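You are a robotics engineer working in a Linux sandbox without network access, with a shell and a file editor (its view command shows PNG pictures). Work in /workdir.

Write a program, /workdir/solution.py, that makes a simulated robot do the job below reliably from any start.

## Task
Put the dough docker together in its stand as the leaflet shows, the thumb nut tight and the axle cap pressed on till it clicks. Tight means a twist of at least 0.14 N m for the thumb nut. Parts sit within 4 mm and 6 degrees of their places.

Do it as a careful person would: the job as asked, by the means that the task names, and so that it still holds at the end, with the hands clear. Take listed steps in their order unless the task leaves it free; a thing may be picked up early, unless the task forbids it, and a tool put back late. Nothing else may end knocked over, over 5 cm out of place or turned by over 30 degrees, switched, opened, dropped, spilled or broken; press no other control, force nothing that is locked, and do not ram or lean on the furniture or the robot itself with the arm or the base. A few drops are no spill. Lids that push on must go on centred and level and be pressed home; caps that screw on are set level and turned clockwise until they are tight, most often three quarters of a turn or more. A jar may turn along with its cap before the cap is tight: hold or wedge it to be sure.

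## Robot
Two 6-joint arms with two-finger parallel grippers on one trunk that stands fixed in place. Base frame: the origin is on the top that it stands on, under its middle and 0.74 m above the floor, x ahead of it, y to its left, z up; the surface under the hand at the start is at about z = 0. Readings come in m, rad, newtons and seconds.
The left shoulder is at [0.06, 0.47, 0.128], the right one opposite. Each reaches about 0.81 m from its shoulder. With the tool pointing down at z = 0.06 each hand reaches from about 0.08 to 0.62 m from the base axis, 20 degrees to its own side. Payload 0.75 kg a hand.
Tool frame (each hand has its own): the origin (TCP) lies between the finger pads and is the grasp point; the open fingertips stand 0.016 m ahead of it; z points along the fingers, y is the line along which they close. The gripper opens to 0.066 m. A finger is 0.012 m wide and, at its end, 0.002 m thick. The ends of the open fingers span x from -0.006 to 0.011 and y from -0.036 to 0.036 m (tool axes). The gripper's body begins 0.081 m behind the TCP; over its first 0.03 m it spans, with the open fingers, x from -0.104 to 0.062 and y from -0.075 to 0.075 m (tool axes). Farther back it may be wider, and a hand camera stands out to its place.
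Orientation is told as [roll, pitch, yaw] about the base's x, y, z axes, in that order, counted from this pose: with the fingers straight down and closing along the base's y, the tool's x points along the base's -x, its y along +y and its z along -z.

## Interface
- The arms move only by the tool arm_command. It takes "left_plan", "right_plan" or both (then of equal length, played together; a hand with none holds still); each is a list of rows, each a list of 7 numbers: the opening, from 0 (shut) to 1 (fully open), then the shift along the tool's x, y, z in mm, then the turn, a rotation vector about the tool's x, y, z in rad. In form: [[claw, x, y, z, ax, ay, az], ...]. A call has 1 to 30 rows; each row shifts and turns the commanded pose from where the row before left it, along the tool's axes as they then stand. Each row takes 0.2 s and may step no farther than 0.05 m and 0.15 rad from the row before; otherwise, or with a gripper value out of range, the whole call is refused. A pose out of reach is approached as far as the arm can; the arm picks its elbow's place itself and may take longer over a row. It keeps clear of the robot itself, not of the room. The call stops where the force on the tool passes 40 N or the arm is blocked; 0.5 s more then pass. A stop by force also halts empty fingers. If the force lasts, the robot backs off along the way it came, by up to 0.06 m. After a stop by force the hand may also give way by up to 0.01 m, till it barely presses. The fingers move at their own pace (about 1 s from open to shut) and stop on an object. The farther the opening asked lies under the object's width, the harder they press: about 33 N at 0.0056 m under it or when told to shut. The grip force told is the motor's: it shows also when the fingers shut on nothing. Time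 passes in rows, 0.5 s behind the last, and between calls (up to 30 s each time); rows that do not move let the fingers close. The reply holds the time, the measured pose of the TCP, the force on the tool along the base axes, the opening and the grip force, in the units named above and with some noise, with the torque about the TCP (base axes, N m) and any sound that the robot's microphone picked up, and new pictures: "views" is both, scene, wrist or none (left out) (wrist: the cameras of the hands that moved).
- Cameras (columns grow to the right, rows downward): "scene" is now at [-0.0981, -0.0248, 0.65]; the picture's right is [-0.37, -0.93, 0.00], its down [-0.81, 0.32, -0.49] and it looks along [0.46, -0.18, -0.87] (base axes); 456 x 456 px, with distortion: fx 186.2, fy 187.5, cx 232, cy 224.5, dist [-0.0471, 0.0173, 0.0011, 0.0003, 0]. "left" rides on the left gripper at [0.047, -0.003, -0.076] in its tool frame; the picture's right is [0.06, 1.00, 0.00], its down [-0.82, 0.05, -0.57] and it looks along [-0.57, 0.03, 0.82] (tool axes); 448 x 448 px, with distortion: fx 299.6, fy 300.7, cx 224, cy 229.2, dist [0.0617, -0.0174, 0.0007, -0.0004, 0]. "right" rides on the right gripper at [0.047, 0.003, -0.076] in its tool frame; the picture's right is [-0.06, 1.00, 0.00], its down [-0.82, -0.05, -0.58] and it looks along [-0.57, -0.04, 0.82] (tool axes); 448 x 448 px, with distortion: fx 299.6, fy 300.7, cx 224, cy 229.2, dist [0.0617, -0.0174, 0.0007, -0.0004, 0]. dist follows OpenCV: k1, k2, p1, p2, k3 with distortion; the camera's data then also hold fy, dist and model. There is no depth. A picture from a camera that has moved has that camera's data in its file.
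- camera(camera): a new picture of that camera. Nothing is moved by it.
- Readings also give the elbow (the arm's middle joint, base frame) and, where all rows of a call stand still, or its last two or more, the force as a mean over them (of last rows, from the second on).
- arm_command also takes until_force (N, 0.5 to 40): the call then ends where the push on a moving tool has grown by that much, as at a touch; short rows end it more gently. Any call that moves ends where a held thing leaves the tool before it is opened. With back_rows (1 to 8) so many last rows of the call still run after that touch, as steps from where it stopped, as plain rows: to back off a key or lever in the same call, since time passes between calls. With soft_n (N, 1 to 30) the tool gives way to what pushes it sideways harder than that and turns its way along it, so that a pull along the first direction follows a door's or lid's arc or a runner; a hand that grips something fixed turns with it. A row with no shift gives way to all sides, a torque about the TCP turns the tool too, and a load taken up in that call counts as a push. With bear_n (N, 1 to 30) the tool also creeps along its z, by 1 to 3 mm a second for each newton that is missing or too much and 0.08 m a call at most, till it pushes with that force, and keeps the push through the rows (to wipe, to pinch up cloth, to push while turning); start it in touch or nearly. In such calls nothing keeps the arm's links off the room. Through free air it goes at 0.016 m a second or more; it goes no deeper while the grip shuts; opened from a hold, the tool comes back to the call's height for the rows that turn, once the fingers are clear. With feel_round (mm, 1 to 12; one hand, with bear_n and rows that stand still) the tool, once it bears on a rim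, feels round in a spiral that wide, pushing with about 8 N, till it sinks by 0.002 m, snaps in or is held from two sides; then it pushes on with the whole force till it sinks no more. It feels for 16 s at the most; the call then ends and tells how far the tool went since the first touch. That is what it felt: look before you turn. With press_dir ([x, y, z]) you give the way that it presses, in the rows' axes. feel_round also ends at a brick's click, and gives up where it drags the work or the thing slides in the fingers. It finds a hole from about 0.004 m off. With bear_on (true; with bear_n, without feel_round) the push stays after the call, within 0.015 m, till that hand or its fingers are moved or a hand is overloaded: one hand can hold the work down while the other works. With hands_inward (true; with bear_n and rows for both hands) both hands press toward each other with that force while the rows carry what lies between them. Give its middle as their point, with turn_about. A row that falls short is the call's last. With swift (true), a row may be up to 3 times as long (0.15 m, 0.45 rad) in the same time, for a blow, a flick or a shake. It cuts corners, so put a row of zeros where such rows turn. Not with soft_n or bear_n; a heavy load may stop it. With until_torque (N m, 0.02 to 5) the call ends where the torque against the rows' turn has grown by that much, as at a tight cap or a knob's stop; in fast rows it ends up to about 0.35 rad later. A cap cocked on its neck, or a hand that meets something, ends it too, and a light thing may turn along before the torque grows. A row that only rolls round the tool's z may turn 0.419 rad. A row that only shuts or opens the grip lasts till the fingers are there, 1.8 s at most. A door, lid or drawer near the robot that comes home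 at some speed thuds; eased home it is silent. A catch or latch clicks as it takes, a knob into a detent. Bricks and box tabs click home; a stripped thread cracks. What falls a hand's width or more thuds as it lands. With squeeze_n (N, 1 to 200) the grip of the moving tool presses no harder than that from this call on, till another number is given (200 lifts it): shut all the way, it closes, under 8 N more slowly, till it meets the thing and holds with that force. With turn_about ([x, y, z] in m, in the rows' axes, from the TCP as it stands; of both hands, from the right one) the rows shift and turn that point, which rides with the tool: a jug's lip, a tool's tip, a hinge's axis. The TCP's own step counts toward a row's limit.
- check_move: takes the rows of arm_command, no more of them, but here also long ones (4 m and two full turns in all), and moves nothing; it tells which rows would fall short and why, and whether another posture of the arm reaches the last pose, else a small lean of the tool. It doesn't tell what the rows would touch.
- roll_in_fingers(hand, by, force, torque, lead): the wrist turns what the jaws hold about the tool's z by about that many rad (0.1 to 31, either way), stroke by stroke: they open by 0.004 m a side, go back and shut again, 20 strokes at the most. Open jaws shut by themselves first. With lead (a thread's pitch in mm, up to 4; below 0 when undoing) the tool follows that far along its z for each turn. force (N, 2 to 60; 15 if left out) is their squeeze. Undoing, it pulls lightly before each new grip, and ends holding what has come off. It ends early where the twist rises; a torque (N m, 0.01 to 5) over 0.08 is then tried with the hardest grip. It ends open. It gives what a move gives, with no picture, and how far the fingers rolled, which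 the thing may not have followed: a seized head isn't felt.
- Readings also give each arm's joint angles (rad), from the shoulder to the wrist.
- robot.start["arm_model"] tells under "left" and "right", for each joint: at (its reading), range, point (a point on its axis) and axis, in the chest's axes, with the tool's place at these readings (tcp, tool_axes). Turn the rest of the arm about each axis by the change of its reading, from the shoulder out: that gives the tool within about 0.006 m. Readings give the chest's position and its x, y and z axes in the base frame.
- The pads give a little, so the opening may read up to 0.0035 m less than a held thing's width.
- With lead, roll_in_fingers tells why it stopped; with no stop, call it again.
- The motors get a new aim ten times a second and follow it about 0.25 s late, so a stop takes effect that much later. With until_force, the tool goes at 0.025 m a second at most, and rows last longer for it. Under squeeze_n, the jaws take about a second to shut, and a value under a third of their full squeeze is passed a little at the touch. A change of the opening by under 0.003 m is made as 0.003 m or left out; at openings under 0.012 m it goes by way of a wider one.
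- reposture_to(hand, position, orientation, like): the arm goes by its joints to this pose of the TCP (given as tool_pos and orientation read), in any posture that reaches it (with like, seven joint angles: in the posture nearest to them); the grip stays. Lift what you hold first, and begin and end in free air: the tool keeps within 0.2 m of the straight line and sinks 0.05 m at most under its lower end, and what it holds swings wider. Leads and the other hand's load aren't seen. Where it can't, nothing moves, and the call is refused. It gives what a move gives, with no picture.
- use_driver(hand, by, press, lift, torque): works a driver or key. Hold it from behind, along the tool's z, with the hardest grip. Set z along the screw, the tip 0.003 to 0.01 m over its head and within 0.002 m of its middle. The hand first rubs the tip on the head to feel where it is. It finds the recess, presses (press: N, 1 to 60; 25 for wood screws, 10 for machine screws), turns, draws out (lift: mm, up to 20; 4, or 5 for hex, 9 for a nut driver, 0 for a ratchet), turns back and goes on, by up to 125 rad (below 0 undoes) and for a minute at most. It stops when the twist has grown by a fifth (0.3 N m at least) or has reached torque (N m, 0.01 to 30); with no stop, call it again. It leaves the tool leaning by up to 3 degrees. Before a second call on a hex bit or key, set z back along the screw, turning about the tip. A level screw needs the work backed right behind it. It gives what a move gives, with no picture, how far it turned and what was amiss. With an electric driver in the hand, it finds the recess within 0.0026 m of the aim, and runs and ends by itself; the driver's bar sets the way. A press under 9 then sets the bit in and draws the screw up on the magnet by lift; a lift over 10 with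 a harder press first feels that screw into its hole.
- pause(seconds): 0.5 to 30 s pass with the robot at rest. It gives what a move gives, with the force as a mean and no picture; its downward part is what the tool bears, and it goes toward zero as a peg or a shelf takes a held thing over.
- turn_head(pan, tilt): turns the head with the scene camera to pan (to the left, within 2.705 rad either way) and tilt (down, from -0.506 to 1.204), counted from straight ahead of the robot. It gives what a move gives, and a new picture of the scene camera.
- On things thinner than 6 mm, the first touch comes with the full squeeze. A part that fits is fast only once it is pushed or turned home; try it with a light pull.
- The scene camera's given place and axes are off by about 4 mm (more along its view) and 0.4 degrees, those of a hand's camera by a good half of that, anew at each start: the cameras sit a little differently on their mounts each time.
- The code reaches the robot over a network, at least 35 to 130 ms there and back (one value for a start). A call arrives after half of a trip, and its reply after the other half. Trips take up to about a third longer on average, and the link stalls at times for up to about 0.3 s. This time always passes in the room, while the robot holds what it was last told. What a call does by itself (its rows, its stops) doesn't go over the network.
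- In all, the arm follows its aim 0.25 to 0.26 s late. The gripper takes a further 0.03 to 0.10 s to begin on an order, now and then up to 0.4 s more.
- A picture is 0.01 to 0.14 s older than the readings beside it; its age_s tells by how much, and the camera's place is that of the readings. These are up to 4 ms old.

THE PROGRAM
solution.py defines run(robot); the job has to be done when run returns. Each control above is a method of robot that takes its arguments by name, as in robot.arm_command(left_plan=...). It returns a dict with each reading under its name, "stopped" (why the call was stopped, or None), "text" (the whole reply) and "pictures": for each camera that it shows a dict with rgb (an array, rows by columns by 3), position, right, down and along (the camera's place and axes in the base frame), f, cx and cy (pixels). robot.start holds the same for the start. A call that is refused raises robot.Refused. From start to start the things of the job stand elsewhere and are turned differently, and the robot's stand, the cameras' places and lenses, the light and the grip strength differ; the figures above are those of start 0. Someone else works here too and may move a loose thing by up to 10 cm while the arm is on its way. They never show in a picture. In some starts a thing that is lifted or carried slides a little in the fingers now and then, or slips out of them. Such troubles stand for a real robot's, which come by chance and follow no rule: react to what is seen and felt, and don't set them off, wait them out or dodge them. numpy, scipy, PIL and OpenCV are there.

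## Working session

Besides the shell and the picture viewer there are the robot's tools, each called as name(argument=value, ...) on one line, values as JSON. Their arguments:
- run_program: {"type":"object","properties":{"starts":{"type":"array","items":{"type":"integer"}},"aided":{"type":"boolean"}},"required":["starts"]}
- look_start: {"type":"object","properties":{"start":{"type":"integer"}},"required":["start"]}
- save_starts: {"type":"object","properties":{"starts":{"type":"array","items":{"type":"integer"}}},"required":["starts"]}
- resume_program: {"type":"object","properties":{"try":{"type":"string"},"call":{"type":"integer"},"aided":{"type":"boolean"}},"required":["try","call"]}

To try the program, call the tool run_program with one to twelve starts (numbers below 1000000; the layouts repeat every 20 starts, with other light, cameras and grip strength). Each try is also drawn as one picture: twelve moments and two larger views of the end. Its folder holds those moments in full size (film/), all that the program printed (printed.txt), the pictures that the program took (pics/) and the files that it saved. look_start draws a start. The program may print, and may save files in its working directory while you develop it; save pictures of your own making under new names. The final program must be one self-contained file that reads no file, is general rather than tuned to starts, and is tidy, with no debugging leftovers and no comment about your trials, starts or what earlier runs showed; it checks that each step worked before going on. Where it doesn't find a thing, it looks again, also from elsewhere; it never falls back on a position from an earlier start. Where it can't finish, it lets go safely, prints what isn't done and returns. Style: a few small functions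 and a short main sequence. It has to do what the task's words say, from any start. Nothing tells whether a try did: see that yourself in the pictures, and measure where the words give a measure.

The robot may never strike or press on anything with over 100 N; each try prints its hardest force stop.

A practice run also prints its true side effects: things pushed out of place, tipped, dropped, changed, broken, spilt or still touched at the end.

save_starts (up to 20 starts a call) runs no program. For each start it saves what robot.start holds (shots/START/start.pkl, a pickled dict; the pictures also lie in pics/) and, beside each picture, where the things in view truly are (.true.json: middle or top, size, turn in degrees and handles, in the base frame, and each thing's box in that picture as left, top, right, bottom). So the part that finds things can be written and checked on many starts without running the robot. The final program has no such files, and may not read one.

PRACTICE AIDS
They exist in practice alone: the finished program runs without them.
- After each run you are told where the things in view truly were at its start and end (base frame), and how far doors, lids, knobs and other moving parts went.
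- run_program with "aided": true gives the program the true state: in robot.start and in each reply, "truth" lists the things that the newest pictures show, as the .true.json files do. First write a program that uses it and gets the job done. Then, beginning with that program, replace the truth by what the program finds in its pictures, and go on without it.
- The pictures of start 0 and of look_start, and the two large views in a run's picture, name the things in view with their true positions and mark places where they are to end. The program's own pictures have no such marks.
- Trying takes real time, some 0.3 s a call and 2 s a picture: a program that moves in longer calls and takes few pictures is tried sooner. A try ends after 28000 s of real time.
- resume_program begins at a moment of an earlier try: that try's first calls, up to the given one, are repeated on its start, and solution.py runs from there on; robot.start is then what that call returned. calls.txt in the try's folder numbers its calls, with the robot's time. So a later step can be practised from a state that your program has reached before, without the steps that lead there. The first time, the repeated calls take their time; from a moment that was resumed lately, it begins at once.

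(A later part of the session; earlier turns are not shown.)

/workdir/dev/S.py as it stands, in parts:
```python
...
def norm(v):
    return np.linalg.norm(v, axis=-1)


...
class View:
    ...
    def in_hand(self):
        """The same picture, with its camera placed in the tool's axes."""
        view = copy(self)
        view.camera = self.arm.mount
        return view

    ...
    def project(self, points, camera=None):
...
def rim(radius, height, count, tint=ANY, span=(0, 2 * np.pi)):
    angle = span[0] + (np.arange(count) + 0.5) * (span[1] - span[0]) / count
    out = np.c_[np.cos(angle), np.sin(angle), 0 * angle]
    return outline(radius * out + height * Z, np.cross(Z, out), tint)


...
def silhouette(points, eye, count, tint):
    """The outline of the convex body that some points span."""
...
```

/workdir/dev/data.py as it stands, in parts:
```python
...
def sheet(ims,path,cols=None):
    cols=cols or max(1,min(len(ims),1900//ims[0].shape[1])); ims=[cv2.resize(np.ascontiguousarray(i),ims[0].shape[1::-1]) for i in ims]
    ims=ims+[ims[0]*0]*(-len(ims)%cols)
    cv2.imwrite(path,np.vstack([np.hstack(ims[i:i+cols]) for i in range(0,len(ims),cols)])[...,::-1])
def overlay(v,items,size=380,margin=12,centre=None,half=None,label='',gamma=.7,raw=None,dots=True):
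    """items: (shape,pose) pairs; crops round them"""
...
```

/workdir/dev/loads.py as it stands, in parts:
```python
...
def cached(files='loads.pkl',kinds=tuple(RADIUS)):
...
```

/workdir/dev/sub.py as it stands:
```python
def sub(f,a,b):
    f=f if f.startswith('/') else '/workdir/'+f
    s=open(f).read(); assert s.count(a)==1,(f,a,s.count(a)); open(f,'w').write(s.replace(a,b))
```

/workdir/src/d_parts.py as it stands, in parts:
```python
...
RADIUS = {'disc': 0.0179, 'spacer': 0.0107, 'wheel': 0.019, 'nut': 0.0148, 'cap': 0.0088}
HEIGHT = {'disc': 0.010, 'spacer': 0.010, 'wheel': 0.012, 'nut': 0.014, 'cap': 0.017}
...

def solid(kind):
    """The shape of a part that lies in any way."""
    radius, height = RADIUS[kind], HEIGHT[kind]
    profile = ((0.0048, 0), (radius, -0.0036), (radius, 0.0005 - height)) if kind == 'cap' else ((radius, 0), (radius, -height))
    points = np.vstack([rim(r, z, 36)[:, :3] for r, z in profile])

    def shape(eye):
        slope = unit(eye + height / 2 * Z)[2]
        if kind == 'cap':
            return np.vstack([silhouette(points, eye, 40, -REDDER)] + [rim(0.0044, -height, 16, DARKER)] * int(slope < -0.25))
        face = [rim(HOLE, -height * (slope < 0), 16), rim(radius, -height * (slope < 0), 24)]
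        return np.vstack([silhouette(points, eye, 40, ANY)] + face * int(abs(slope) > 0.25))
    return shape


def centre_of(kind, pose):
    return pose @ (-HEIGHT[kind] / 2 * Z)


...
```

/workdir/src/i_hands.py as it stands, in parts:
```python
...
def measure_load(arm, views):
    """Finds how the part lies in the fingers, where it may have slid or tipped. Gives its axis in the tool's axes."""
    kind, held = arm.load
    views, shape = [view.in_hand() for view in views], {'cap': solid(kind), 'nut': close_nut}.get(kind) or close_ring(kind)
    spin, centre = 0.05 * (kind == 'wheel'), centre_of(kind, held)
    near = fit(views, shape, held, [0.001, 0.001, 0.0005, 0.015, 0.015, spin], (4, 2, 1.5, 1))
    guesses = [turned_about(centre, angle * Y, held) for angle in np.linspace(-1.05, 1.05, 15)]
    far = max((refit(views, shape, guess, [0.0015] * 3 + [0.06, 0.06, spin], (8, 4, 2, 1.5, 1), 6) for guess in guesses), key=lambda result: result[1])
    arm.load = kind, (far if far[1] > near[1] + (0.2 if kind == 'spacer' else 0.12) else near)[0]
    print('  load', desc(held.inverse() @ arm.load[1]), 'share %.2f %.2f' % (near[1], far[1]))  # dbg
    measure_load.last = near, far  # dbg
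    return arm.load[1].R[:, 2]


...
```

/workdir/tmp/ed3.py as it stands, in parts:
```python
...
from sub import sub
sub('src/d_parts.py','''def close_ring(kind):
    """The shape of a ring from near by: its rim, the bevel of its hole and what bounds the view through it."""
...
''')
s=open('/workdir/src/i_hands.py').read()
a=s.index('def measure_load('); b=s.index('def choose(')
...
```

```bash
cd /workdir && cp -r src src_ctx9 && cat dev/sub.py && python3 - <<'E'
import sys; sys.path.insert(0,'dev')
from sub import sub
sub('src/d_parts.py','''    profile = ((0.0048, 0), (radius, -0.0036), (radius, 0.0005 - height)) if kind == 'cap' else ((radius, 0), (radius, -height))
    points = np.vstack([rim(r, z, 36)[:, :3] for r, z in profile])

    def shape(eye):''','''    points = body_of(kind)

    def shape(eye):''')
sub('src/d_parts.py','''def solid(kind):
    """The shape of a part that lies in any way."""
    radius, height = RADIUS[kind], HEIGHT[kind]
''','''def body_of(kind):
    radius, height = RADIUS[kind], HEIGHT[kind]
    profile = ((0.005, 0), (radius, -0.0036), (radius, 0.0005 - height)) if kind == 'cap' else ((radius, 0), (radius, -height))
    return np.vstack([rim(r, z, 36)[:, :3] for r, z in profile])


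def close_cap(eye):
    """The shape of the cap from near by, with its flat top. It is less green than all that lies behind it."""
    return np.vstack([silhouette(body_of('cap'), eye, 40, [-0.4, 0.9, 0]), rim(0.005, 0, 16)])


def solid(kind):
    """The shape of a part that lies in any way."""
    radius, height = RADIUS[kind], HEIGHT[kind]
''')
sub('src/d_parts.py','''    radius, height = RADIUS[kind], HEIGHT[kind]
    points = body_of(kind)
''','''    radius, height, points = RADIUS[kind], HEIGHT[kind], body_of(kind)
''')
sub('src/i_hands.py',"{'cap': solid(kind), 'nut': close_nut}","{'cap': close_cap, 'nut': close_nut}")
E
cat > tmp/c6.py <<'E'
import sys,time,io,contextlib; sys.path.insert(0,'/workdir/dev')
from loads import *
S.desc=desc
C=cached('loads*.pkl',('cap',)); ims=[]
for run,i,kind,V,a,bb,t in C:
    arm=V[0].arm; arm.load=kind,a; t0=time.time()
    with contextlib.redirect_stdout(io.StringIO()): tp=measure_load(arm,V)
    n,f=measure_load.last
    print(run[-12:],i,len(V),'true %.2f near %.2f (%.2f) far %.2f (%.2f) lean %.2f  %.1fs'%(t,n[1],norm(n[0].R[:,2]-a.R[:,2]),f[1],norm(f[0].R[:,2]-a.R[:,2]),np.arccos(-a.R[2,2]*.9999),time.time()-t0))
    if f[1]>n[1]+.1 or n[1]<.6:
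        v=V[-1].in_hand(); c=v.project(centre_of(kind,a))
        ims+=[overlay(v,[(close_cap,r[0])],236,centre=c,half=70,label='%s %d %.2f %.2f'%(run[-3:],i,r[1],norm(r[0].R[:,2]-a.R[:,2])),gamma=1) for r in (n,f)]
print(len(C),len(ims)/2)
sheet(ims[:40],'tmp/o.png',8)
E
head -30 dev/data.py; python3 tmp/c6.py
```

```text
def sub(f,a,b):
    f=f if f.startswith('/') else '/workdir/'+f
    s=open(f).read(); assert s.count(a)==1,(f,a,s.count(a)); open(f,'w').write(s.replace(a,b))
import sys; sys.path.insert(0,'/workdir/dev')
from S import *
import S, pickle, glob
np.set_printoptions(precision=4, suppress=True, linewidth=200)
def load(run):
    log,extra=pickle.load(open(f'/workdir/runs/{run}/log.pkl','rb')); return log,extra
class Fake:
    def __init__(s,log): s.start=log[0][2]
def truth(log,upto=None):
    T={}
    for n,k,r in log[:upto]:
        for t in r.get('truth',[]): T[(t['name'],)+(tuple(t['centre'][:2]) if t['name'] in('spacer','end disc','pin wheel') else ())]=t
    return list(T.values())
def show(v,k=1,gamma=.7):
    im=((np.clip(v.image,0,255)/255)**gamma*255).astype(np.uint8)
    return cv2.resize(im,None,fx=k,fy=k,interpolation=cv2.INTER_CUBIC)
def sheet(ims,path,cols=None):
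    cols=cols or max(1,min(len(ims),1900//ims[0].shape[1])); ims=[cv2.resize(np.ascontiguousarray(i),ims[0].shape[1::-1]) for i in ims]
    ims=ims+[ims[0]*0]*(-len(ims)%cols)
    cv2.imwrite(path,np.vstack([np.hstack(ims[i:i+cols]) for i in range(0,len(ims),cols)])[...,::-1])
def overlay(v,items,size=380,margin=12,centre=None,half=None,label='',gamma=.7,raw=None,dots=True):
    """items: (shape,pose) pairs; crops round them"""
    P=[]
    for shape,pose in items:
        p,t,tint=visible_outline(v,shape,pose)
        if len(p):
            uv=v.project(pose@p); off,pw=v.edges(uv,v.normals(pose@p,t@pose.R.T),tint,1.5); P.append(np.c_[uv,(np.abs(off)<.8)&(pw>2.4)])
    P=np.vstack(P) if P else np.zeros((0,3))
    if centre is None:
        centre=(P[:,:2].min(0)+P[:,:2].max(0))/2 if len(P) else np.array([224,224.])
028_start112 946 1 true 0.00 near 1.00 (0.00) far 1.00 (0.07) lean 0.02  0.5s
028_start112 951 2 true 0.06 near 0.77 (0.00) far 0.77 (0.01) lean 0.02  1.0s
028_start112 958 1 true 0.06 near 1.00 (0.00) far 1.00 (0.08) lean 0.02  0.6s
028_start112 963 2 true 0.00 near 0.77 (0.00) far 0.77 (0.01) lean 0.02  0.9s
028_start112 970 1 true 0.06 near 1.00 (0.00) far 1.00 (0.08) lean 0.02  0.4s
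028_start104 789 1 true 0.00 near 1.00 (0.00) far 1.00 (0.09) lean 0.01  0.4s
028_start104 794 2 true 0.00 near 0.73 (0.00) far 0.76 (0.09) lean 0.01  0.9s
028_start104 801 1 true 0.06 near 1.00 (0.00) far 0.95 (0.01) lean 0.01  0.5s
028_start104 806 2 true 0.00 near 0.73 (0.00) far 0.76 (0.09) lean 0.01  0.9s
028_start104 813 1 true 0.06 near 1.00 (0.00) far 1.00 (0.09) lean 0.01  0.4s
028_start101 867 1 true 0.06 near 0.86 (0.00) far 0.95 (0.01) lean 0.02  0.5s
028_start101 874 2 true 0.00 near 0.79 (0.00) far 0.81 (0.01) lean 0.02  0.8s
028_start101 881 1 true -0.00 near 1.00 (0.00) far 1.00 (0.01) lean 0.02  0.5s
028_start101 886 2 true 0.00 near 0.76 (0.00) far 0.76 (0.01) lean 0.02  0.9s
028_start101 893 1 true 0.06 near 1.00 (0.00) far 1.00 (0.09) lean 0.02  0.5s
028_start100 849 1 true 0.00 near 1.00 (0.00) far 1.00 (0.07) lean 0.02  0.5s
028_start100 854 2 true 0.00 near 0.75 (0.00) far 0.77 (0.01) lean 0.02  0.9s
028_start100 861 1 true -0.00 near 1.00 (0.00) far 1.00 (0.08) lean 0.02  0.5s
028_start100 866 2 true 0.00 near 0.75 (0.00) far 0.77 (0.01) lean 0.02  0.9s
028_start100 873 1 true 0.06 near 1.00 (0.00) far 1.00 (0.09) lean 0.02  0.5s
029_start102 1020 1 true 0.00 near 0.64 (0.00) far 1.00 (0.02) lean 0.01  0.5sTraceback (most recent call last):
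  File "/workdir/tmp/c6.py", line 12, in <module>
    ims+=[overlay(v,[(close_cap,r[0])],236,centre=c,half=70,label='%s %d %.2f %.2f'%(run[-3:],i,r[1],norm(r[0].R[:,2]-a.R[:,2])),gamma=1) for r in (n,f)]
                      ^^^^^^^^^
NameError: name 'close_cap' is not defined. Did you mean: 'close_nut'?
```

```bash
cd /workdir && cat dev/mk.sh; cat dev/final.sh; dev/mk.sh dev/log.py dev/full.py; python3 tmp/c6.py
```

```text
#!/bin/bash
# mk.sh [extra files]: builds solution.py and dev/S.py
cd /workdir; cat src/*.py > dev/S.py; cat src/*.py "$@" > solution.py; python3 -c "import ast;ast.parse(open('solution.py').read())" && wc -l solution.py
#!/bin/bash
cd /workdir; cat src/*.py | grep -v '# dbg$' > solution.py; python3 dev/names.py solution.py; wc -l solution.py
1945 solution.py
028_start112 946 1 true 0.00 near 0.92 (0.00) far 0.92 (0.01) lean 0.02  0.6s
028_start112 951 2 true 0.06 near 0.86 (0.01) far 0.86 (0.02) lean 0.02  1.1s
028_start112 958 1 true 0.06 near 0.76 (0.00) far 0.79 (0.02) lean 0.02  0.6s
028_start112 963 2 true 0.00 near 0.89 (0.00) far 0.89 (0.01) lean 0.02  1.0s
028_start112 970 1 true 0.06 near 0.68 (0.00) far 0.87 (0.03) lean 0.02  0.6s
028_start104 789 1 true 0.00 near 0.95 (0.00) far 0.95 (0.01) lean 0.01  0.6s
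028_start104 794 2 true 0.00 near 0.87 (0.00) far 0.87 (0.01) lean 0.01  1.1s
028_start104 801 1 true 0.06 near 0.82 (0.00) far 0.84 (0.01) lean 0.01  0.6s
028_start104 806 2 true 0.00 near 0.91 (0.00) far 0.89 (0.01) lean 0.01  1.2s
028_start104 813 1 true 0.06 near 0.74 (0.00) far 0.76 (0.00) lean 0.01  0.6s
028_start101 867 1 true 0.06 near 0.95 (0.00) far 0.97 (0.01) lean 0.02  0.6s
028_start101 874 2 true 0.00 near 0.88 (0.01) far 0.89 (0.02) lean 0.02  1.2s
028_start101 881 1 true -0.00 near 0.92 (0.00) far 0.92 (0.02) lean 0.02  0.6s
028_start101 886 2 true 0.00 near 0.88 (0.01) far 0.88 (0.02) lean 0.02  1.2s
028_start101 893 1 true 0.06 near 0.89 (0.00) far 0.92 (0.02) lean 0.02  0.6s
028_start100 849 1 true 0.00 near 0.89 (0.01) far 0.89 (0.01) lean 0.02  0.6s
028_start100 854 2 true 0.00 near 0.92 (0.01) far 0.92 (0.01) lean 0.02  1.1s
028_start100 861 1 true -0.00 near 0.84 (0.00) far 0.87 (0.01) lean 0.02  0.6s
028_start100 866 2 true 0.00 near 0.96 (0.00) far 0.96 (0.01) lean 0.02  1.1s
028_start100 873 1 true 0.06 near 0.68 (0.00) far 0.87 (0.01) lean 0.02  0.6s
029_start102 1020 1 true 0.00 near 0.84 (0.00) far 0.87 (0.02) lean 0.01  0.6s
029_start102 1025 2 true 0.06 near 0.83 (0.00) far 0.83 (0.01) lean 0.02  1.2s
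029_start102 1032 1 true -0.00 near 0.84 (0.00) far 0.84 (0.01) lean 0.02  0.6s
029_start102 1037 2 true 0.06 near 0.84 (0.01) far 0.84 (0.02) lean 0.02  1.2s
029_start102 1044 1 true 0.06 near 0.66 (0.00) far 0.68 (0.01) lean 0.02  0.6s
029_start106 979 1 true 0.45 near 0.72 (0.00) far 0.85 (0.03) lean 0.81  0.6s
029_start106 984 2 true 0.06 near 0.93 (0.00) far 0.95 (0.01) lean 0.84  1.1s
029_start106 991 1 true -0.00 near 0.87 (0.00) far 0.87 (0.00) lean 0.83  0.6s
029_start106 1030 1 true 0.00 near 0.82 (0.00) far 0.84 (0.01) lean 0.02  0.5s
029_start106 1035 2 true 0.06 near 0.74 (0.00) far 0.80 (0.04) lean 0.02  1.1s
029_start106 1042 1 true 0.06 near 0.61 (0.00) far 0.61 (0.00) lean 0.02  0.6s
029_start111 1070 1 true 0.00 near 0.92 (0.00) far 0.92 (0.01) lean 0.01  0.6s
029_start111 1075 2 true 0.00 near 0.86 (0.01) far 0.86 (0.01) lean 0.01  1.1s
029_start111 1082 1 true -0.00 near 0.92 (0.00) far 0.95 (0.01) lean 0.01  0.6s
029_start111 1087 2 true 0.00 near 0.88 (0.01) far 0.88 (0.01) lean 0.01  1.0s
029_start111 1094 1 true -0.00 near 0.74 (0.00) far 0.82 (0.01) lean 0.01  0.5s
029_start115 952 1 true 0.00 near 0.84 (0.00) far 0.87 (0.01) lean 0.01  0.5s
029_start115 959 2 true 0.00 near 0.82 (0.01) far 0.82 (0.01) lean 0.01  1.1s
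029_start115 966 1 true -0.00 near 0.87 (0.00) far 0.87 (0.01) lean 0.02  0.6s
029_start115 971 2 true 0.06 near 0.86 (0.00) far 0.87 (0.01) lean 0.02  1.2s
029_start115 978 1 true -0.00 near 0.79 (0.00) far 0.92 (0.01) lean 0.02  0.6s
029_start118 1178 1 true 0.00 near 0.95 (0.00) far 0.95 (0.01) lean 0.02  0.6s
029_start118 1183 2 true 0.00 near 0.88 (0.01) far 0.89 (0.01) lean 0.02  1.1s
029_start118 1190 1 true 0.06 near 0.92 (0.00) far 0.89 (0.01) lean 0.02  0.6s
029_start118 1195 2 true 0.00 near 0.89 (0.00) far 0.89 (0.02) lean 0.02  1.1s
029_start118 1202 1 true 0.06 near 0.76 (0.00) far 0.79 (0.02) lean 0.02  0.6s
030_start120 727 1 true 0.00 near 0.89 (0.00) far 0.92 (0.01) lean 0.01  0.6s
030_start120 732 2 true 0.06 near 0.91 (0.01) far 0.92 (0.03) lean 0.01  1.2s
030_start120 739 1 true -0.00 near 0.82 (0.00) far 0.82 (0.01) lean 0.01  0.6s
030_start120 741 1 true -0.00 near 0.82 (0.00) far 0.87 (0.01) lean 0.01  0.6s
030_start123 817 1 true 0.80 near 0.60 (0.00) far 0.90 (0.04) lean 0.80  0.6s
030_start123 822 2 true 0.06 near 0.78 (0.01) far 1.00 (0.05) lean 0.80  1.1s
030_start123 829 1 true -0.00 near 1.00 (0.00) far 1.00 (0.01) lean 0.84  0.6s
030_start123 831 1 true 0.06 near 1.00 (0.00) far 1.00 (0.01) lean 0.84  0.6s
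030_start126 1008 1 true 0.80 near 0.79 (0.00) far 0.89 (0.04) lean 0.80  0.6s
030_start126 1013 2 true 0.00 near 0.96 (0.00) far 0.96 (0.01) lean 0.83  1.1s
030_start126 1020 1 true -0.00 near 0.85 (0.00) far 0.87 (0.01) lean 0.83  0.6s
030_start126 1063 1 true 0.00 near 0.92 (0.00) far 0.95 (0.01) lean 0.01  0.6s
030_start126 1068 2 true 0.06 near 0.85 (0.00) far 0.86 (0.01) lean 0.01  1.1s
030_start126 1075 1 true 0.06 near 0.84 (0.00) far 0.86 (0.00) lean 0.01  0.7s
030_start126 1077 1 true 0.06 near 0.62 (0.00) far 0.66 (0.01) lean 0.01  0.7s
030_start128 795 1 true 0.19 near 0.76 (0.00) far 0.76 (0.00) lean 0.79  0.6s
030_start128 800 2 true 0.06 near 0.93 (0.01) far 0.96 (0.02) lean 0.77  1.2s
030_start128 807 1 true 0.06 near 1.00 (0.00) far 1.00 (0.01) lean 0.77  0.6s
030_start128 846 1 true 0.00 near 0.87 (0.00) far 0.87 (0.00) lean 0.01  0.6s
030_start128 851 2 true 0.00 near 0.80 (0.00) far 0.82 (0.00) lean 0.01  1.1s
030_start128 858 1 true -0.00 near 0.68 (0.00) far 0.71 (0.00) lean 0.01  0.5s
030_start128 860 1 true -0.00 near 0.63 (0.00) far 0.63 (0.13) lean 0.02  0.6s
030_start129 939 1 true 0.80 near 0.50 (0.00) far 0.82 (0.11) lean 0.80  0.6s
030_start129 944 2 true 0.12 near 0.80 (0.02) far 0.99 (0.05) lean 0.93  1.2s
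030_start129 951 1 true 0.06 near 0.50 (0.00) far 0.80 (0.06) lean 0.81  0.6s
030_start129 953 1 true 0.06 near 0.45 (0.00) far 0.72 (0.10) lean 0.81  0.6s
030_start130 925 1 true 0.26 near 0.95 (0.00) far 0.93 (0.01) lean 0.80  0.6s
030_start130 930 2 true 0.00 near 0.99 (0.01) far 0.99 (0.01) lean 0.81  1.1s
030_start130 937 1 true 0.06 near 0.80 (0.00) far 0.80 (0.01) lean 0.81  0.6s
030_start130 939 1 true 0.06 near 0.72 (0.00) far 0.70 (0.01) lean 0.81  0.6s
030_start132 771 1 true 0.00 near 0.92 (0.00) far 0.92 (0.01) lean 0.02  0.6s
030_start132 776 2 true 0.00 near 0.84 (0.00) far 0.84 (0.01) lean 0.02  1.1s
030_start132 783 1 true -0.00 near 0.87 (0.00) far 0.87 (0.00) lean 0.02  0.6s
030_start132 785 1 true -0.00 near 0.82 (0.00) far 0.79 (0.00) lean 0.02  0.6s
030_start134 998 1 true 0.06 near 0.76 (0.00) far 0.82 (0.02) lean 0.80  0.6s
030_start134 1004 2 true 0.06 near 0.82 (0.01) far 0.97 (0.03) lean 0.80  1.1s
030_start134 1011 1 true 0.06 near 0.76 (0.00) far 0.89 (0.02) lean 0.80  0.5s
030_start134 1013 1 true 0.06 near 0.74 (0.00) far 0.84 (0.02) lean 0.80  0.5s
030_start136 793 1 true 0.00 near 0.86 (0.00) far 0.89 (0.02) lean 0.01  0.6s
030_start136 798 2 true 0.80 near 0.50 (0.00) far 0.88 (1.00) lean 1.05  1.1s
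030_start136 805 1 true 0.80 near 0.44 (0.00) far 0.89 (1.01) lean 1.05  0.5s
030_start136 844 1 true 0.00 near 0.97 (0.00) far 0.97 (0.01) lean 0.02  0.6s
030_start136 849 2 true 0.06 near 0.92 (0.00) far 0.93 (0.01) lean 0.01  1.1s
030_start136 856 1 true 0.06 near 0.89 (0.00) far 0.86 (0.01) lean 0.02  0.6s
030_start136 858 1 true 0.06 near 0.78 (0.00) far 0.84 (0.01) lean 0.01  0.6s
030_start139 765 1 true 0.00 near 0.72 (0.00) far 0.88 (0.02) lean 0.01  0.6s
030_start139 770 2 true 0.19 near 0.61 (0.00) far 0.97 (0.15) lean 0.14  1.0s
030_start139 777 1 true 0.26 near 0.58 (0.00) far 0.97 (0.16) lean 0.14  0.5s
030_start139 779 1 true 0.26 near 0.62 (0.00) far 1.00 (0.15) lean 0.14  0.5s
95 20.0
```

```bash
cd /workdir && cat dev/full.py dev/log.py dev/sum.sh; cat src/j_axle.py src/k_main.py
```

```text
_persist = persist
def persist(bench, step, *arguments):
    if FAULTS['on'] and step in (seat_frame, add_part) and FAULTS['rng'].random() < (FAULTS['frame'] if step is seat_frame else FAULTS['part']):
        FAULTS['count'] = int(FAULTS['rng'].choice([2, 3, 3, 4]))
    r = _persist(bench, step, *arguments)
    FAULTS['count'] = 0
    if step is not Bench.park: bench.robot.mark({'add_part': 'ring%d' % len(bench.stack), 'seat_frame': 'frame'}.get(step.__name__, step.__name__), bench)
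    if step is Bench.find_parts: FAULTS['on'] = FAULTS['use'] and all(p.R[2, 2] > .99 for k, p in bench.loose if k == 'cap')
    return r
FAULTS = dict(use=True, on=False, count=0, frame=.7, part=.15)
_send = Arm.send
def send(self, rows, **options):
    if FAULTS['count'] and self.load and len(rows) >= 5 and not options:
        FAULTS['count'] -= 1
        if not FAULTS['count']:
            _send(self, rows[:max(1, int(len(rows) * FAULTS['rng'].uniform(.2, 1)))])
            print('FORCED DROP', self.load[0], desc(self.pose()))
            self.claw = min(1, (self.gap + .008) / FULL_GAP); _send(self, [np.zeros(6)] * 3)
            self.claw, self.load = 0, None; _send(self, [np.zeros(6)] * 2)
            raise Failed('forced drop')
    return _send(self, rows, **options)
Arm.send = send
def breakaway(bench):
    arm = bench.by_reach(bench.frame.p)[0]; take_nut(bench, arm, 0); out = []
    for _ in range(14):
        arm.send([[0, 0, 0, 0, 0, -0.02]])
        out.append('%.2f:%.2f' % (arm.q[5], np.mean([-arm.pose().R[:, 2] @ arm.send([np.zeros(6)])[arm.name + '_ft_torque'] for _ in range(3)])))
    print('BREAKAWAY', ' '.join(out)); rise(bench, arm)
def run(robot):
    FAULTS['rng'] = np.random.default_rng(int(abs(sum(robot.start['left_tool_pos']) + 3 * sum(robot.start['right_tool_pos']) + 7 * sum(robot.start['left_ft_force'])) * 1e4))
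    robot, bench = begin(robot)
    try:
        steps = [(Bench.survey,), (Bench.find_parts,), (seat_frame,)] + [(add_part, k) for k in ORDER] + [(set_upright,)]
        if STATE: steps = steps[(3 + len(bench.stack) if bench.frame and bench.frame.R[2, 2] > .9 else 1):]
        try:
            for s in steps: persist(bench, *s)
            print('ALL DONE')
            if BREAK: breakaway(bench)
        except Failed:
            print('NOT DONE', s)
        for arm in bench.arms: persist(bench, Bench.park, arm)
    except Exception:
        print(traceback.format_exc()[-900:])
    robot.save()
    print(' ' * 2100 + '.')
BREAK = False

import pickle, traceback, base64, time
np.set_printoptions(precision=4, suppress=True, linewidth=200)
class Spy:
    def __init__(s, robot):
        s._r = robot; s.start = robot.start; s.Refused = robot.Refused; s.log = [('start', {}, robot.start)]; s.marks = {}
    def __getattr__(s, name):
        def f(**k):
            t0 = time.time(); r = getattr(s._r, name)(**k); s.log.append((name, k, r)); r['real'] = (t0, time.time())
            if r.get('stopped'): print('  [%d] stopped:' % (len(s.log) - 1), r['stopped'][:100])
            for l in r['text'].split('\n'):
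                if not l.startswith(('left_', 'right_', 'chest', 'head pan', 'time', 'left joints allow', 'right joints allow', 'stops so far')) and l.strip() and l not in (r.get('stopped') or ''):
                    print('  [%d]' % (len(s.log) - 1), l[:150])
            return r
        return f
    def mark(s, name, bench):
        s.marks[name] = (len(s.log) - 1, pack(bench)); print('mark', name, len(s.log) - 1, 't=%.0f' % s.log[-1][2].get('time', 0))
    def save(s, extra=None): pickle.dump((s.log, (s.marks, extra)), open('log.pkl', 'wb'))
def flat(o):
    if isinstance(o, Pose): return ('Pose', o.p.copy(), o.R.copy())
    if isinstance(o, (list, tuple)): return type(o)(flat(x) for x in o)
    if isinstance(o, dict): return {k: flat(v) for k, v in o.items()}
    return o.copy() if isinstance(o, np.ndarray) else o
def unflat(o):
    if isinstance(o, tuple) and len(o) == 3 and isinstance(o[0], str) and o[0] == 'Pose': return Pose(o[1], o[2])
    if isinstance(o, (list, tuple)): return type(o)(unflat(x) for x in o)
    if isinstance(o, dict): return {k: unflat(v) for k, v in o.items()}
    return o
def pack(bench):
    return flat(({k: v for k, v in vars(bench).items() if k not in ('robot', 'arms', 'left', 'right')},
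                 [{k: v for k, v in vars(a).items() if k not in ('robot', 'reply')} for a in bench.arms]))
def unpack(robot, state):
    b, arms = unflat(state); bench = Bench.__new__(Bench); vars(bench).update(b); bench.robot = robot
    bench.arms = bench.left, bench.right = Arm.__new__(Arm), Arm.__new__(Arm)
    for a, d in zip(bench.arms, arms):
        vars(a).update(d); a.robot = robot; a.reply = robot.start
    return bench
STATE = None
def begin(robot):
    robot = Spy(robot)
    return robot, unpack(robot, pickle.loads(base64.b64decode(STATE))) if STATE else Bench(robot)
def desc(p): return '%s %s' % ((p.p * 1000).round(1), np.degrees(turn_of(p.R)).round(1))
#!/bin/bash
# sum.sh NNN : troubles of a batch
for d in /workdir/runs/$1_start*; do echo "== $(basename $d)"; grep -nE "Trouble|FORCED|CRASH|DONE|BREAK|Not done|put down|heard: [^s]|stopped.*(force|blocked)" $d/printed.txt | cut -c1-${3:-130} | head -${2:-16}; done


# ---------------------------------------------------------------- putting parts on the axle

PITCH, THREAD_LENGTH, CAP_DEPTH = 0.00125, 0.008, 0.010
TIGHT, FIRM = 0.28, 0.23  # twists as read, with about 0.05 N m of friction in them
FINGERTIPS = np.array([0.0034, 0, 0.017])


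def place_of(kinds):
    """The height on the axle at which the top of the last of some parts belongs."""
    return TIP + HEIGHT['cap'] - CAP_DEPTH if kinds[-1] == 'cap' else stack_top(kinds)


def note_tip(bench, tip):
    """Notes how the frame leans in its stand."""
    seat = bench.stand @ SEAT
    bench.frame = Pose(tip, swing(Z, unit(tip - seat.p)) @ seat.R) @ Pose(-TIP * Z)


def stations(arm, tool, hider, attempt=0):
    """A pose to come in by, and two on both sides of a tool's pose from which its camera sees past a point of the tool."""
    sight, across = tool.R @ (hider - arm.mount.p), tool.R @ [1, (0, 0.2, -0.2)[attempt], 0]
    shadow, aside = sight * [1, 1, 0] * 0.025 / -sight[2], (0.042 + 0.007 * attempt) * unit(across * [1, 1, 0])
    return [tool + (0.003 * attempt * Z - shadow + shift) for shift in (0.018 * Z - aside, -aside, aside)]


def sight_axle(bench, arm, station, hider, new=None):
    """Finds the axle, which may have a new part on it, from both sides of a pose on the frame. Gives the pictures."""
    tops = [(bench.stack[-1], place_of(bench.stack))] if bench.stack else []
    if new:
        tops += [(new, place_of(bench.stack + [new]) + more) for more in (0, THREAD_LENGTH / 2, THREAD_LENGTH)[:3 if new == 'nut' else 1]]
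    for attempt in range(3):
        tool, views = bench.frame @ station, []
        entry, *sides = stations(arm, tool, hider, attempt)
        if norm(arm.pose().p - tool.p) > 0.06 or norm(turn_of(arm.pose().R.T @ tool.R)) > 0.3 or attempt:
            bench.travel(arm, entry)
        for side in sides:
            arm.move(side, 0.015)
            views.append(arm.look())
        tip, clear = tip_in(views, bench.stand @ SEAT, tops)
        if 'cap' in (new, *bench.stack):
            capped = tip_in(views, bench.stand @ SEAT, [('cap', place_of(ORDER))], False)
            tip, clear = capped if coloured(views, 'cap', Pose(capped[0] + 0.007 * Z)) > 0.5 else (tip, clear)
        print('  tip', ((tip - bench.stand @ SEAT @ (TIP * Z)) * 1000).round(1), round(clear, 2))  # dbg
        if clear > (0.36 if norm(bench.frame @ (TIP * Z) - tip) < 0.002 else 0.47):
            note_tip(bench, tip)
            return views
        if attempt == 1:
            bench.go(arm, arm.rest())
            watch_stand(bench, bench.other(arm))
            bench.frame = bench.stand @ SEAT
    raise Failed('the axle is not to be seen')


def slide_depth(bench, kind):
    """How far the hand takes a part down the axle."""
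    room = TIP - stack_top(bench.stack)
    return {'nut': room - THREAD_LENGTH, 'cap': CAP_DEPTH}.get(kind) or min(0.066 + HEIGHT[kind], room - 0.005)


def way_on(bench, arm, kind, held, margin=0.0):
    """The axes, in those of the frame, with which a part that is held so is best put on; None if the arm cannot do it."""
    options = []
    for yaw in np.arange(10) * np.pi / 5:
        over, down = (bench.frame @ Pose((TIP + HEIGHT[kind] + height) * Z, turn(yaw * Z)) @ held.inverse()
                      for height in (0.012 + margin, -slide_depth(bench, kind)))
        options.append((0, stations(arm, over, held.p) + [over, down]))
    way = best_way(bench, arm, options, opening(kind), bench.frame)[1]
    return way and Pose(R=(bench.frame.inverse() @ way[-1] @ held).R)


def fetch(bench, kind):
    """Finds and takes a part, setting it down and taking it anew till it is held well. Gives the arm and the part's spin."""
    holds = {lean: Pose(HOLD[kind]) @ Pose(R=leaning(0, lean).T) @ Pose(HEIGHT[kind] / 2 * Z) for lean in LEANS}
    for arm in bench.arms:
        arm.leans = [lean for lean, held in holds.items() if way_on(bench, arm, kind, held, 0.006)]
    for _ in range(5):
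        bench.find_parts()
        arm = pick(bench, kind)
        axis = arm.load[1].R[:, 2]
        if -0.1 < np.arctan2(axis[0], -axis[2]) < 0.9 and abs(axis[1]) < 0.15:
            measure_load(arm, [arm.look()])
            spin = way_on(bench, arm, *arm.load)
            if spin:
                return arm, spin
        put_down(bench, arm)
    raise Failed(f'the {kind} cannot be taken in a good way')


def thread(bench, arm, spin):
    """Brings the hole of the held part onto the tip of the axle. Gives the hole's mouth in the tool's axes."""
    def at(height):
        return Pose((TIP + HEIGHT[kind] + height) * Z) @ spin @ arm.load[1].inverse()

    def mouth():
        return arm.load[1] @ (-HEIGHT[kind] * Z)

    def inside():
        return TIP - (bench.frame.inverse() @ arm.pose() @ mouth())[2]

    kind = arm.load[0]
    for _ in range(5):
        axis = measure_load(arm, sight_axle(bench, arm, at(0.012), arm.load[1].p))
        arm.ease(bench.frame @ at(0.002), mouth(), -0.008 * Z)
        before = bench.frame.inverse() @ arm.pose() @ mouth() - TIP * Z  # dbg
        for depth in (0.004, 0.009):
            arm.creep(bench.frame @ at(-min(depth, inside() + 0.0065)), mouth(), arm.way)
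            tipped = norm(measure_load(arm, [arm.look()]) - axis)
            print('  before', (before * 1000).round(1), 'depth', depth, 'inside %.1f' % (inside() * 1000), 'tipped %.2f' % tipped)  # dbg
            if tipped > 0.1:
                break
        if inside() > 0.0045 and tipped < 0.1:
            return mouth()
        arm.move(arm.pose() + 0.014 * Z, 0.005)
        if tipped > 0.1:
            break
    raise Failed(f'the {kind} does not go onto the axle')


def slide(bench, arm, mouth, height):
    """Takes a part down the axle till its mouth is at a height, or till it sticks."""
    for _ in range(3):
        left = (bench.frame.inverse() @ arm.pose() @ mouth)[2] - height
        if left < 0.002 or not arm.move(arm.pose() + -left * bench.frame.R[:, 2], 0.005, until_force=14)['stopped']:
            break


def rise(bench, arm):
    """Opens the fingers, draws them back and takes them up past the axle's tip."""
    arm.release()
    back = arm.pose() @ Pose(-0.025 * Z)
    up = back + max(TIP + 0.04 - (bench.frame.inverse() @ back.p)[2], 0) * bench.frame.R[:, 2]
    arm.follow(arm.chain(arm.q, [back, up], 0.01) or arm.line(back, 0.01))


def over_axle(bench, arm, height, lean, gap):
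    """The best pose for a tool at some height over the axle's tip."""
    tip = bench.frame @ (TIP * Z)
    _, way = best_way(bench, arm, [(0, [Pose(tip + height * Z, leaning(yaw, lean))]) for yaw in np.arange(20) * np.pi / 10], gap)
    if not way:
        raise Failed('there is no room over the axle')
    return way[0]


def height_off(bench, arm, kind):
    """How far a new part on the axle is above its place, or None if it is not to be seen there."""
    arm.grip(0.05)
    views = sight_axle(bench, arm, bench.frame.inverse() @ over_axle(bench, arm, 0.045, RING_LEAN, 0.05), 0.01 * Z, kind)
    top = place_of(bench.stack + [kind])
    fits = [fit(views, on_top(kind), bench.frame @ Pose((top + more) * Z), [0.001, 0.001, 0.002, 0, 0, 0], (3, 2, 1.5))
            for more in (0, 0.004, 0.008)[:3 if kind in ('nut', 'cap') else 1]]
    pose, share, _ = max(fits, key=lambda result: result[1])
    off = bench.frame.inverse() @ pose.p - top * Z
    under = coloured(views, bench.stack[-1], bench.frame @ Pose(stack_top(bench.stack) * Z)) if bench.stack else 0
    print('  on axle', kind, (off * 1000).round(1), 'share %.2f colour %.2f under %.2f' % (share, coloured(views, kind, pose), under))  # dbg
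    if kind == 'wheel':
        return 0 if coloured(views, kind, pose) > 0.5 > under else None
    return off[2] if share + 0.5 * coloured(views, kind, pose) > (0.88 if kind == 'nut' else 0.7) else None


def nut_grip(bench, arm, height):
    """The tool's pose on the nut, with the fingers closing along the line on which the frame can rock."""
    grip = bench.frame @ Pose((place_of(ORDER[:-1]) + height + 0.0075) * Z)
    return min((grip @ Pose(R=leaning(yaw)) for yaw in (np.pi / 2, -np.pi / 2)), key=lambda goal: abs(arm.inverse(goal)[5] + 1.2))


def grip_nut(arm, goal):
    for _ in range(2):
        if norm(arm.pose().p - goal.p) > 0.0022:
            arm.ease(goal, 0 * Z, -0.006 * Z)
    if abs(arm.pose().p[2] - goal.p[2]) < 0.004:
        arm.grip(0)
    if abs(arm.gap - 2 * RADIUS['nut'] + 0.0015) > 0.003:
        raise Failed('the fingers have missed the nut')
    arm.slacken()


def take_nut(bench, arm, height):
    """Takes the nut where it is on the axle and sets the frame upright by it."""
    goal = nut_grip(bench, arm, height)
    arm.grip(FULL_GAP)
    bench.travel(arm, goal + 0.045 * Z)
    arm.move(goal + 0.006 * Z, 0.006)
    grip_nut(arm, goal)
    seat = bench.stand @ SEAT
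    note_tip(bench, seat @ (seat.inverse() @ bench.frame @ (TIP * Z) * [0, 1, 1]))
    for _ in range(2):
        arm.move(nut_grip(bench, arm, height), 0.003)
    arm.slacken()


def tighten(arm):
    """Turns the held nut on in small steps till it is tight. Tells if it is, or was firm for long where the fingers slip."""
    def twist():
        return -arm.pose().R[:, 2] @ arm.send([np.zeros(6)])[arm.name + '_ft_torque']

    twists = [0]
    while twists[-1] < TIGHT and len(twists) < 32:
        arm.send([[0, 0, 0, 0, 0, 0.02]])
        now = twist()
        twists.append(np.mean([twist() for _ in range(4)]) if now > 0.18 else now)
        print('   step q6 %.3f T %.3f' % (arm.q[5], twists[-1]), arm.gap)  # dbg
    return twists[-1] >= TIGHT or np.sum(np.array(twists) > FIRM) > 3


def screw_nut(bench, arm, height):
    """Turns the nut down in half turns, then tight."""
    take_nut(bench, arm, height)
    snug = height < 0.001
    for _ in range(24):
        start = arm.q[5]
        if snug and tighten(arm):
            return
        step = [0, 0, 0.05 * PITCH * 1000 / (2 * np.pi), 0, 0, 0.05]
        snug = bool(arm.send([step] * int(min(2.9 - arm.q[5], np.pi) / 0.05), until_torque=0.1)['stopped'])
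        height = max(height - (arm.q[5] - start) * PITCH / (2 * np.pi), 0)
        print('  stroke %.2f..%.2f' % (start, arm.q[5]), desc((bench.stand @ SEAT).inverse() @ arm.pose())[:20], 'height %.1f' % (height * 1000), arm.gap)  # dbg
        if arm.gap < 0.024:
            raise Failed('the nut has slipped from the fingers')
        goal = nut_grip(bench, arm, height)
        arm.grip(0.056)
        arm.follow(arm.arc(arm.q, np.r_[arm.q[:5], arm.inverse(goal)[5] - arm.error[5]], 2))
        grip_nut(arm, goal)
    raise Failed('the nut does not get tight')


def press_home(bench, arm, point, forces):
    """Presses down the axle with a point of the tool, harder each time, till there is a click."""
    for force in forces:
        if not bench.cap_clicked():
            arm.press(point, -force * bench.frame.R[:, 2])


def press_cap(bench, arm, height):
    """Presses the cap, which stands on the axle, with the tips of the shut fingers."""
    arm.grip(0)
    top = over_axle(bench, arm, HEIGHT['cap'] - CAP_DEPTH + height + 0.03, 0.0, 0.0) + -0.03 * Z
    goal = top @ Pose(-FINGERTIPS)
    bench.travel(arm, goal + 0.03 * Z)
    arm.ease(goal + 0.005 * Z, FINGERTIPS, -0.008 * Z)
    arm.creep(goal + -0.001 * Z, FINGERTIPS, arm.way)
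    press_home(bench, arm, FINGERTIPS, (6, 13, 20))
    arm.move(arm.pose() + 0.025 * Z, 0.01)


def put_on(bench, kind):
    """Fetches a part and lets it down the axle. Gives the arm that did so."""
    arm, spin = fetch(bench, kind)
    bench.clicks = sum(arm.clicks for arm in bench.arms)
    mouth = thread(bench, arm, spin)
    arm.load = None
    if kind == 'cap':
        press_home(bench, arm, mouth, (5, 8, 11))
    else:
        slide(bench, arm, mouth, TIP - slide_depth(bench, kind))
    rise(bench, arm)
    return arm


def add_part(bench, kind):
    """Puts the next part on the axle. After a mishap it first looks whether the part is there already."""
    arm = bench.by_reach(bench.frame.p)[0]
    off = height_off(bench, arm, kind) if bench.round else None
    if off is None:
        arm = put_on(bench, kind)
        off = height_off(bench, arm, kind)
    if off is not None and kind == 'nut':
        screw_nut(bench, arm, off)
        rise(bench, arm)
        off = height_off(bench, arm, kind)
    if off is not None and kind == 'cap' and not bench.cap_clicked():
        press_cap(bench, arm, off)
        off = height_off(bench, arm, kind)
    if off is None or abs(off) > 0.003:
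        raise Failed(f'the {kind} is not in its place')
    bench.stack.append(kind)


def set_upright(bench):
    """Straightens the frame if it leans in its stand."""
    arm, seat = bench.by_reach(bench.frame.p)[0], bench.stand @ SEAT
    for attempt in range(4):
        if attempt or bench.round:
            arm.grip(0.05)
            sight_axle(bench, arm, bench.frame.inverse() @ over_axle(bench, arm, 0.045, RING_LEAN, 0.05), 0.01 * Z)
        if abs(seat.inverse() @ bench.frame @ (TIP * Z))[0] < 0.002 + 0.0005 * attempt:
            return
        take_nut(bench, arm, 0)
        rise(bench, arm)
    raise Failed('the frame leans in its stand')


# ---------------------------------------------------------------- the job

def free_hand(bench, arm):
    """Sets down what a hand holds and lifts it clear."""
    if arm.load and arm.load[0] == 'frame':
        bench.park(bench.other(arm))
        arm.move(arm.pose() + 0.04 * Z, 0.01)
        arm.move(bench.lifted_from + 0.1 * Z)
        arm.move(bench.lifted_from + 0.002 * Z, 0.01)
        bench.frame = None
    elif arm.load and arm.gap > 0.01:
        arm.move(arm.pose() + 0.02 * Z, 0.01)
        return put_down(bench, arm)
    elif bench.on_axle(arm.pose().p):
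        return rise(bench, arm)
    if arm.claw == 0 or arm.pose().p[2] < 0.1:
        bench.last_seen = arm.pose().p
        arm.release()
        arm.move(arm.pose() + 0.04 * Z, 0.01)


def let_go(bench):
    for arm in bench.arms:
        try:
            free_hand(bench, arm)
        except Exception as mishap:
            print(f'Trouble in freeing the {arm.name} hand: {mishap}')


def persist(bench, step, *arguments):
    """Tries a step till it has worked."""
    for bench.round in range(7):
        try:
            return step(bench, *arguments)
        except Exception as mishap:
            print(f'Trouble: {mishap}')
            if not isinstance(mishap, Failed): print('CRASH', traceback.format_exc()[-700:])  # dbg
            let_go(bench)
    raise Failed


def run(robot):
    bench = Bench(robot)
    steps = [('surveying the board', Bench.survey), ('finding the parts', Bench.find_parts), ('seating the frame', seat_frame)]
    steps += [(f'putting on part {i + 1} ({kind})', add_part, kind) for i, kind in enumerate(ORDER)]
    steps += [('setting the frame upright', set_upright)]
    try:
        while steps:
            persist(bench, *steps[0][1:])
            steps.pop(0)
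    except Failed:
        print('Not done: ' + ', '.join(step[0] for step in steps))
    for arm in bench.arms:
        try:
            persist(bench, Bench.park, arm)
        except Failed:
            print(f'Not done: taking the {arm.name} arm away')
```

```bash
cd /workdir && printf "FAULTS['use']=False\nBREAK=True\n" > tmp/brk.py && dev/mk.sh dev/log.py dev/full.py tmp/brk.py
```

```text
1947 solution.py
```

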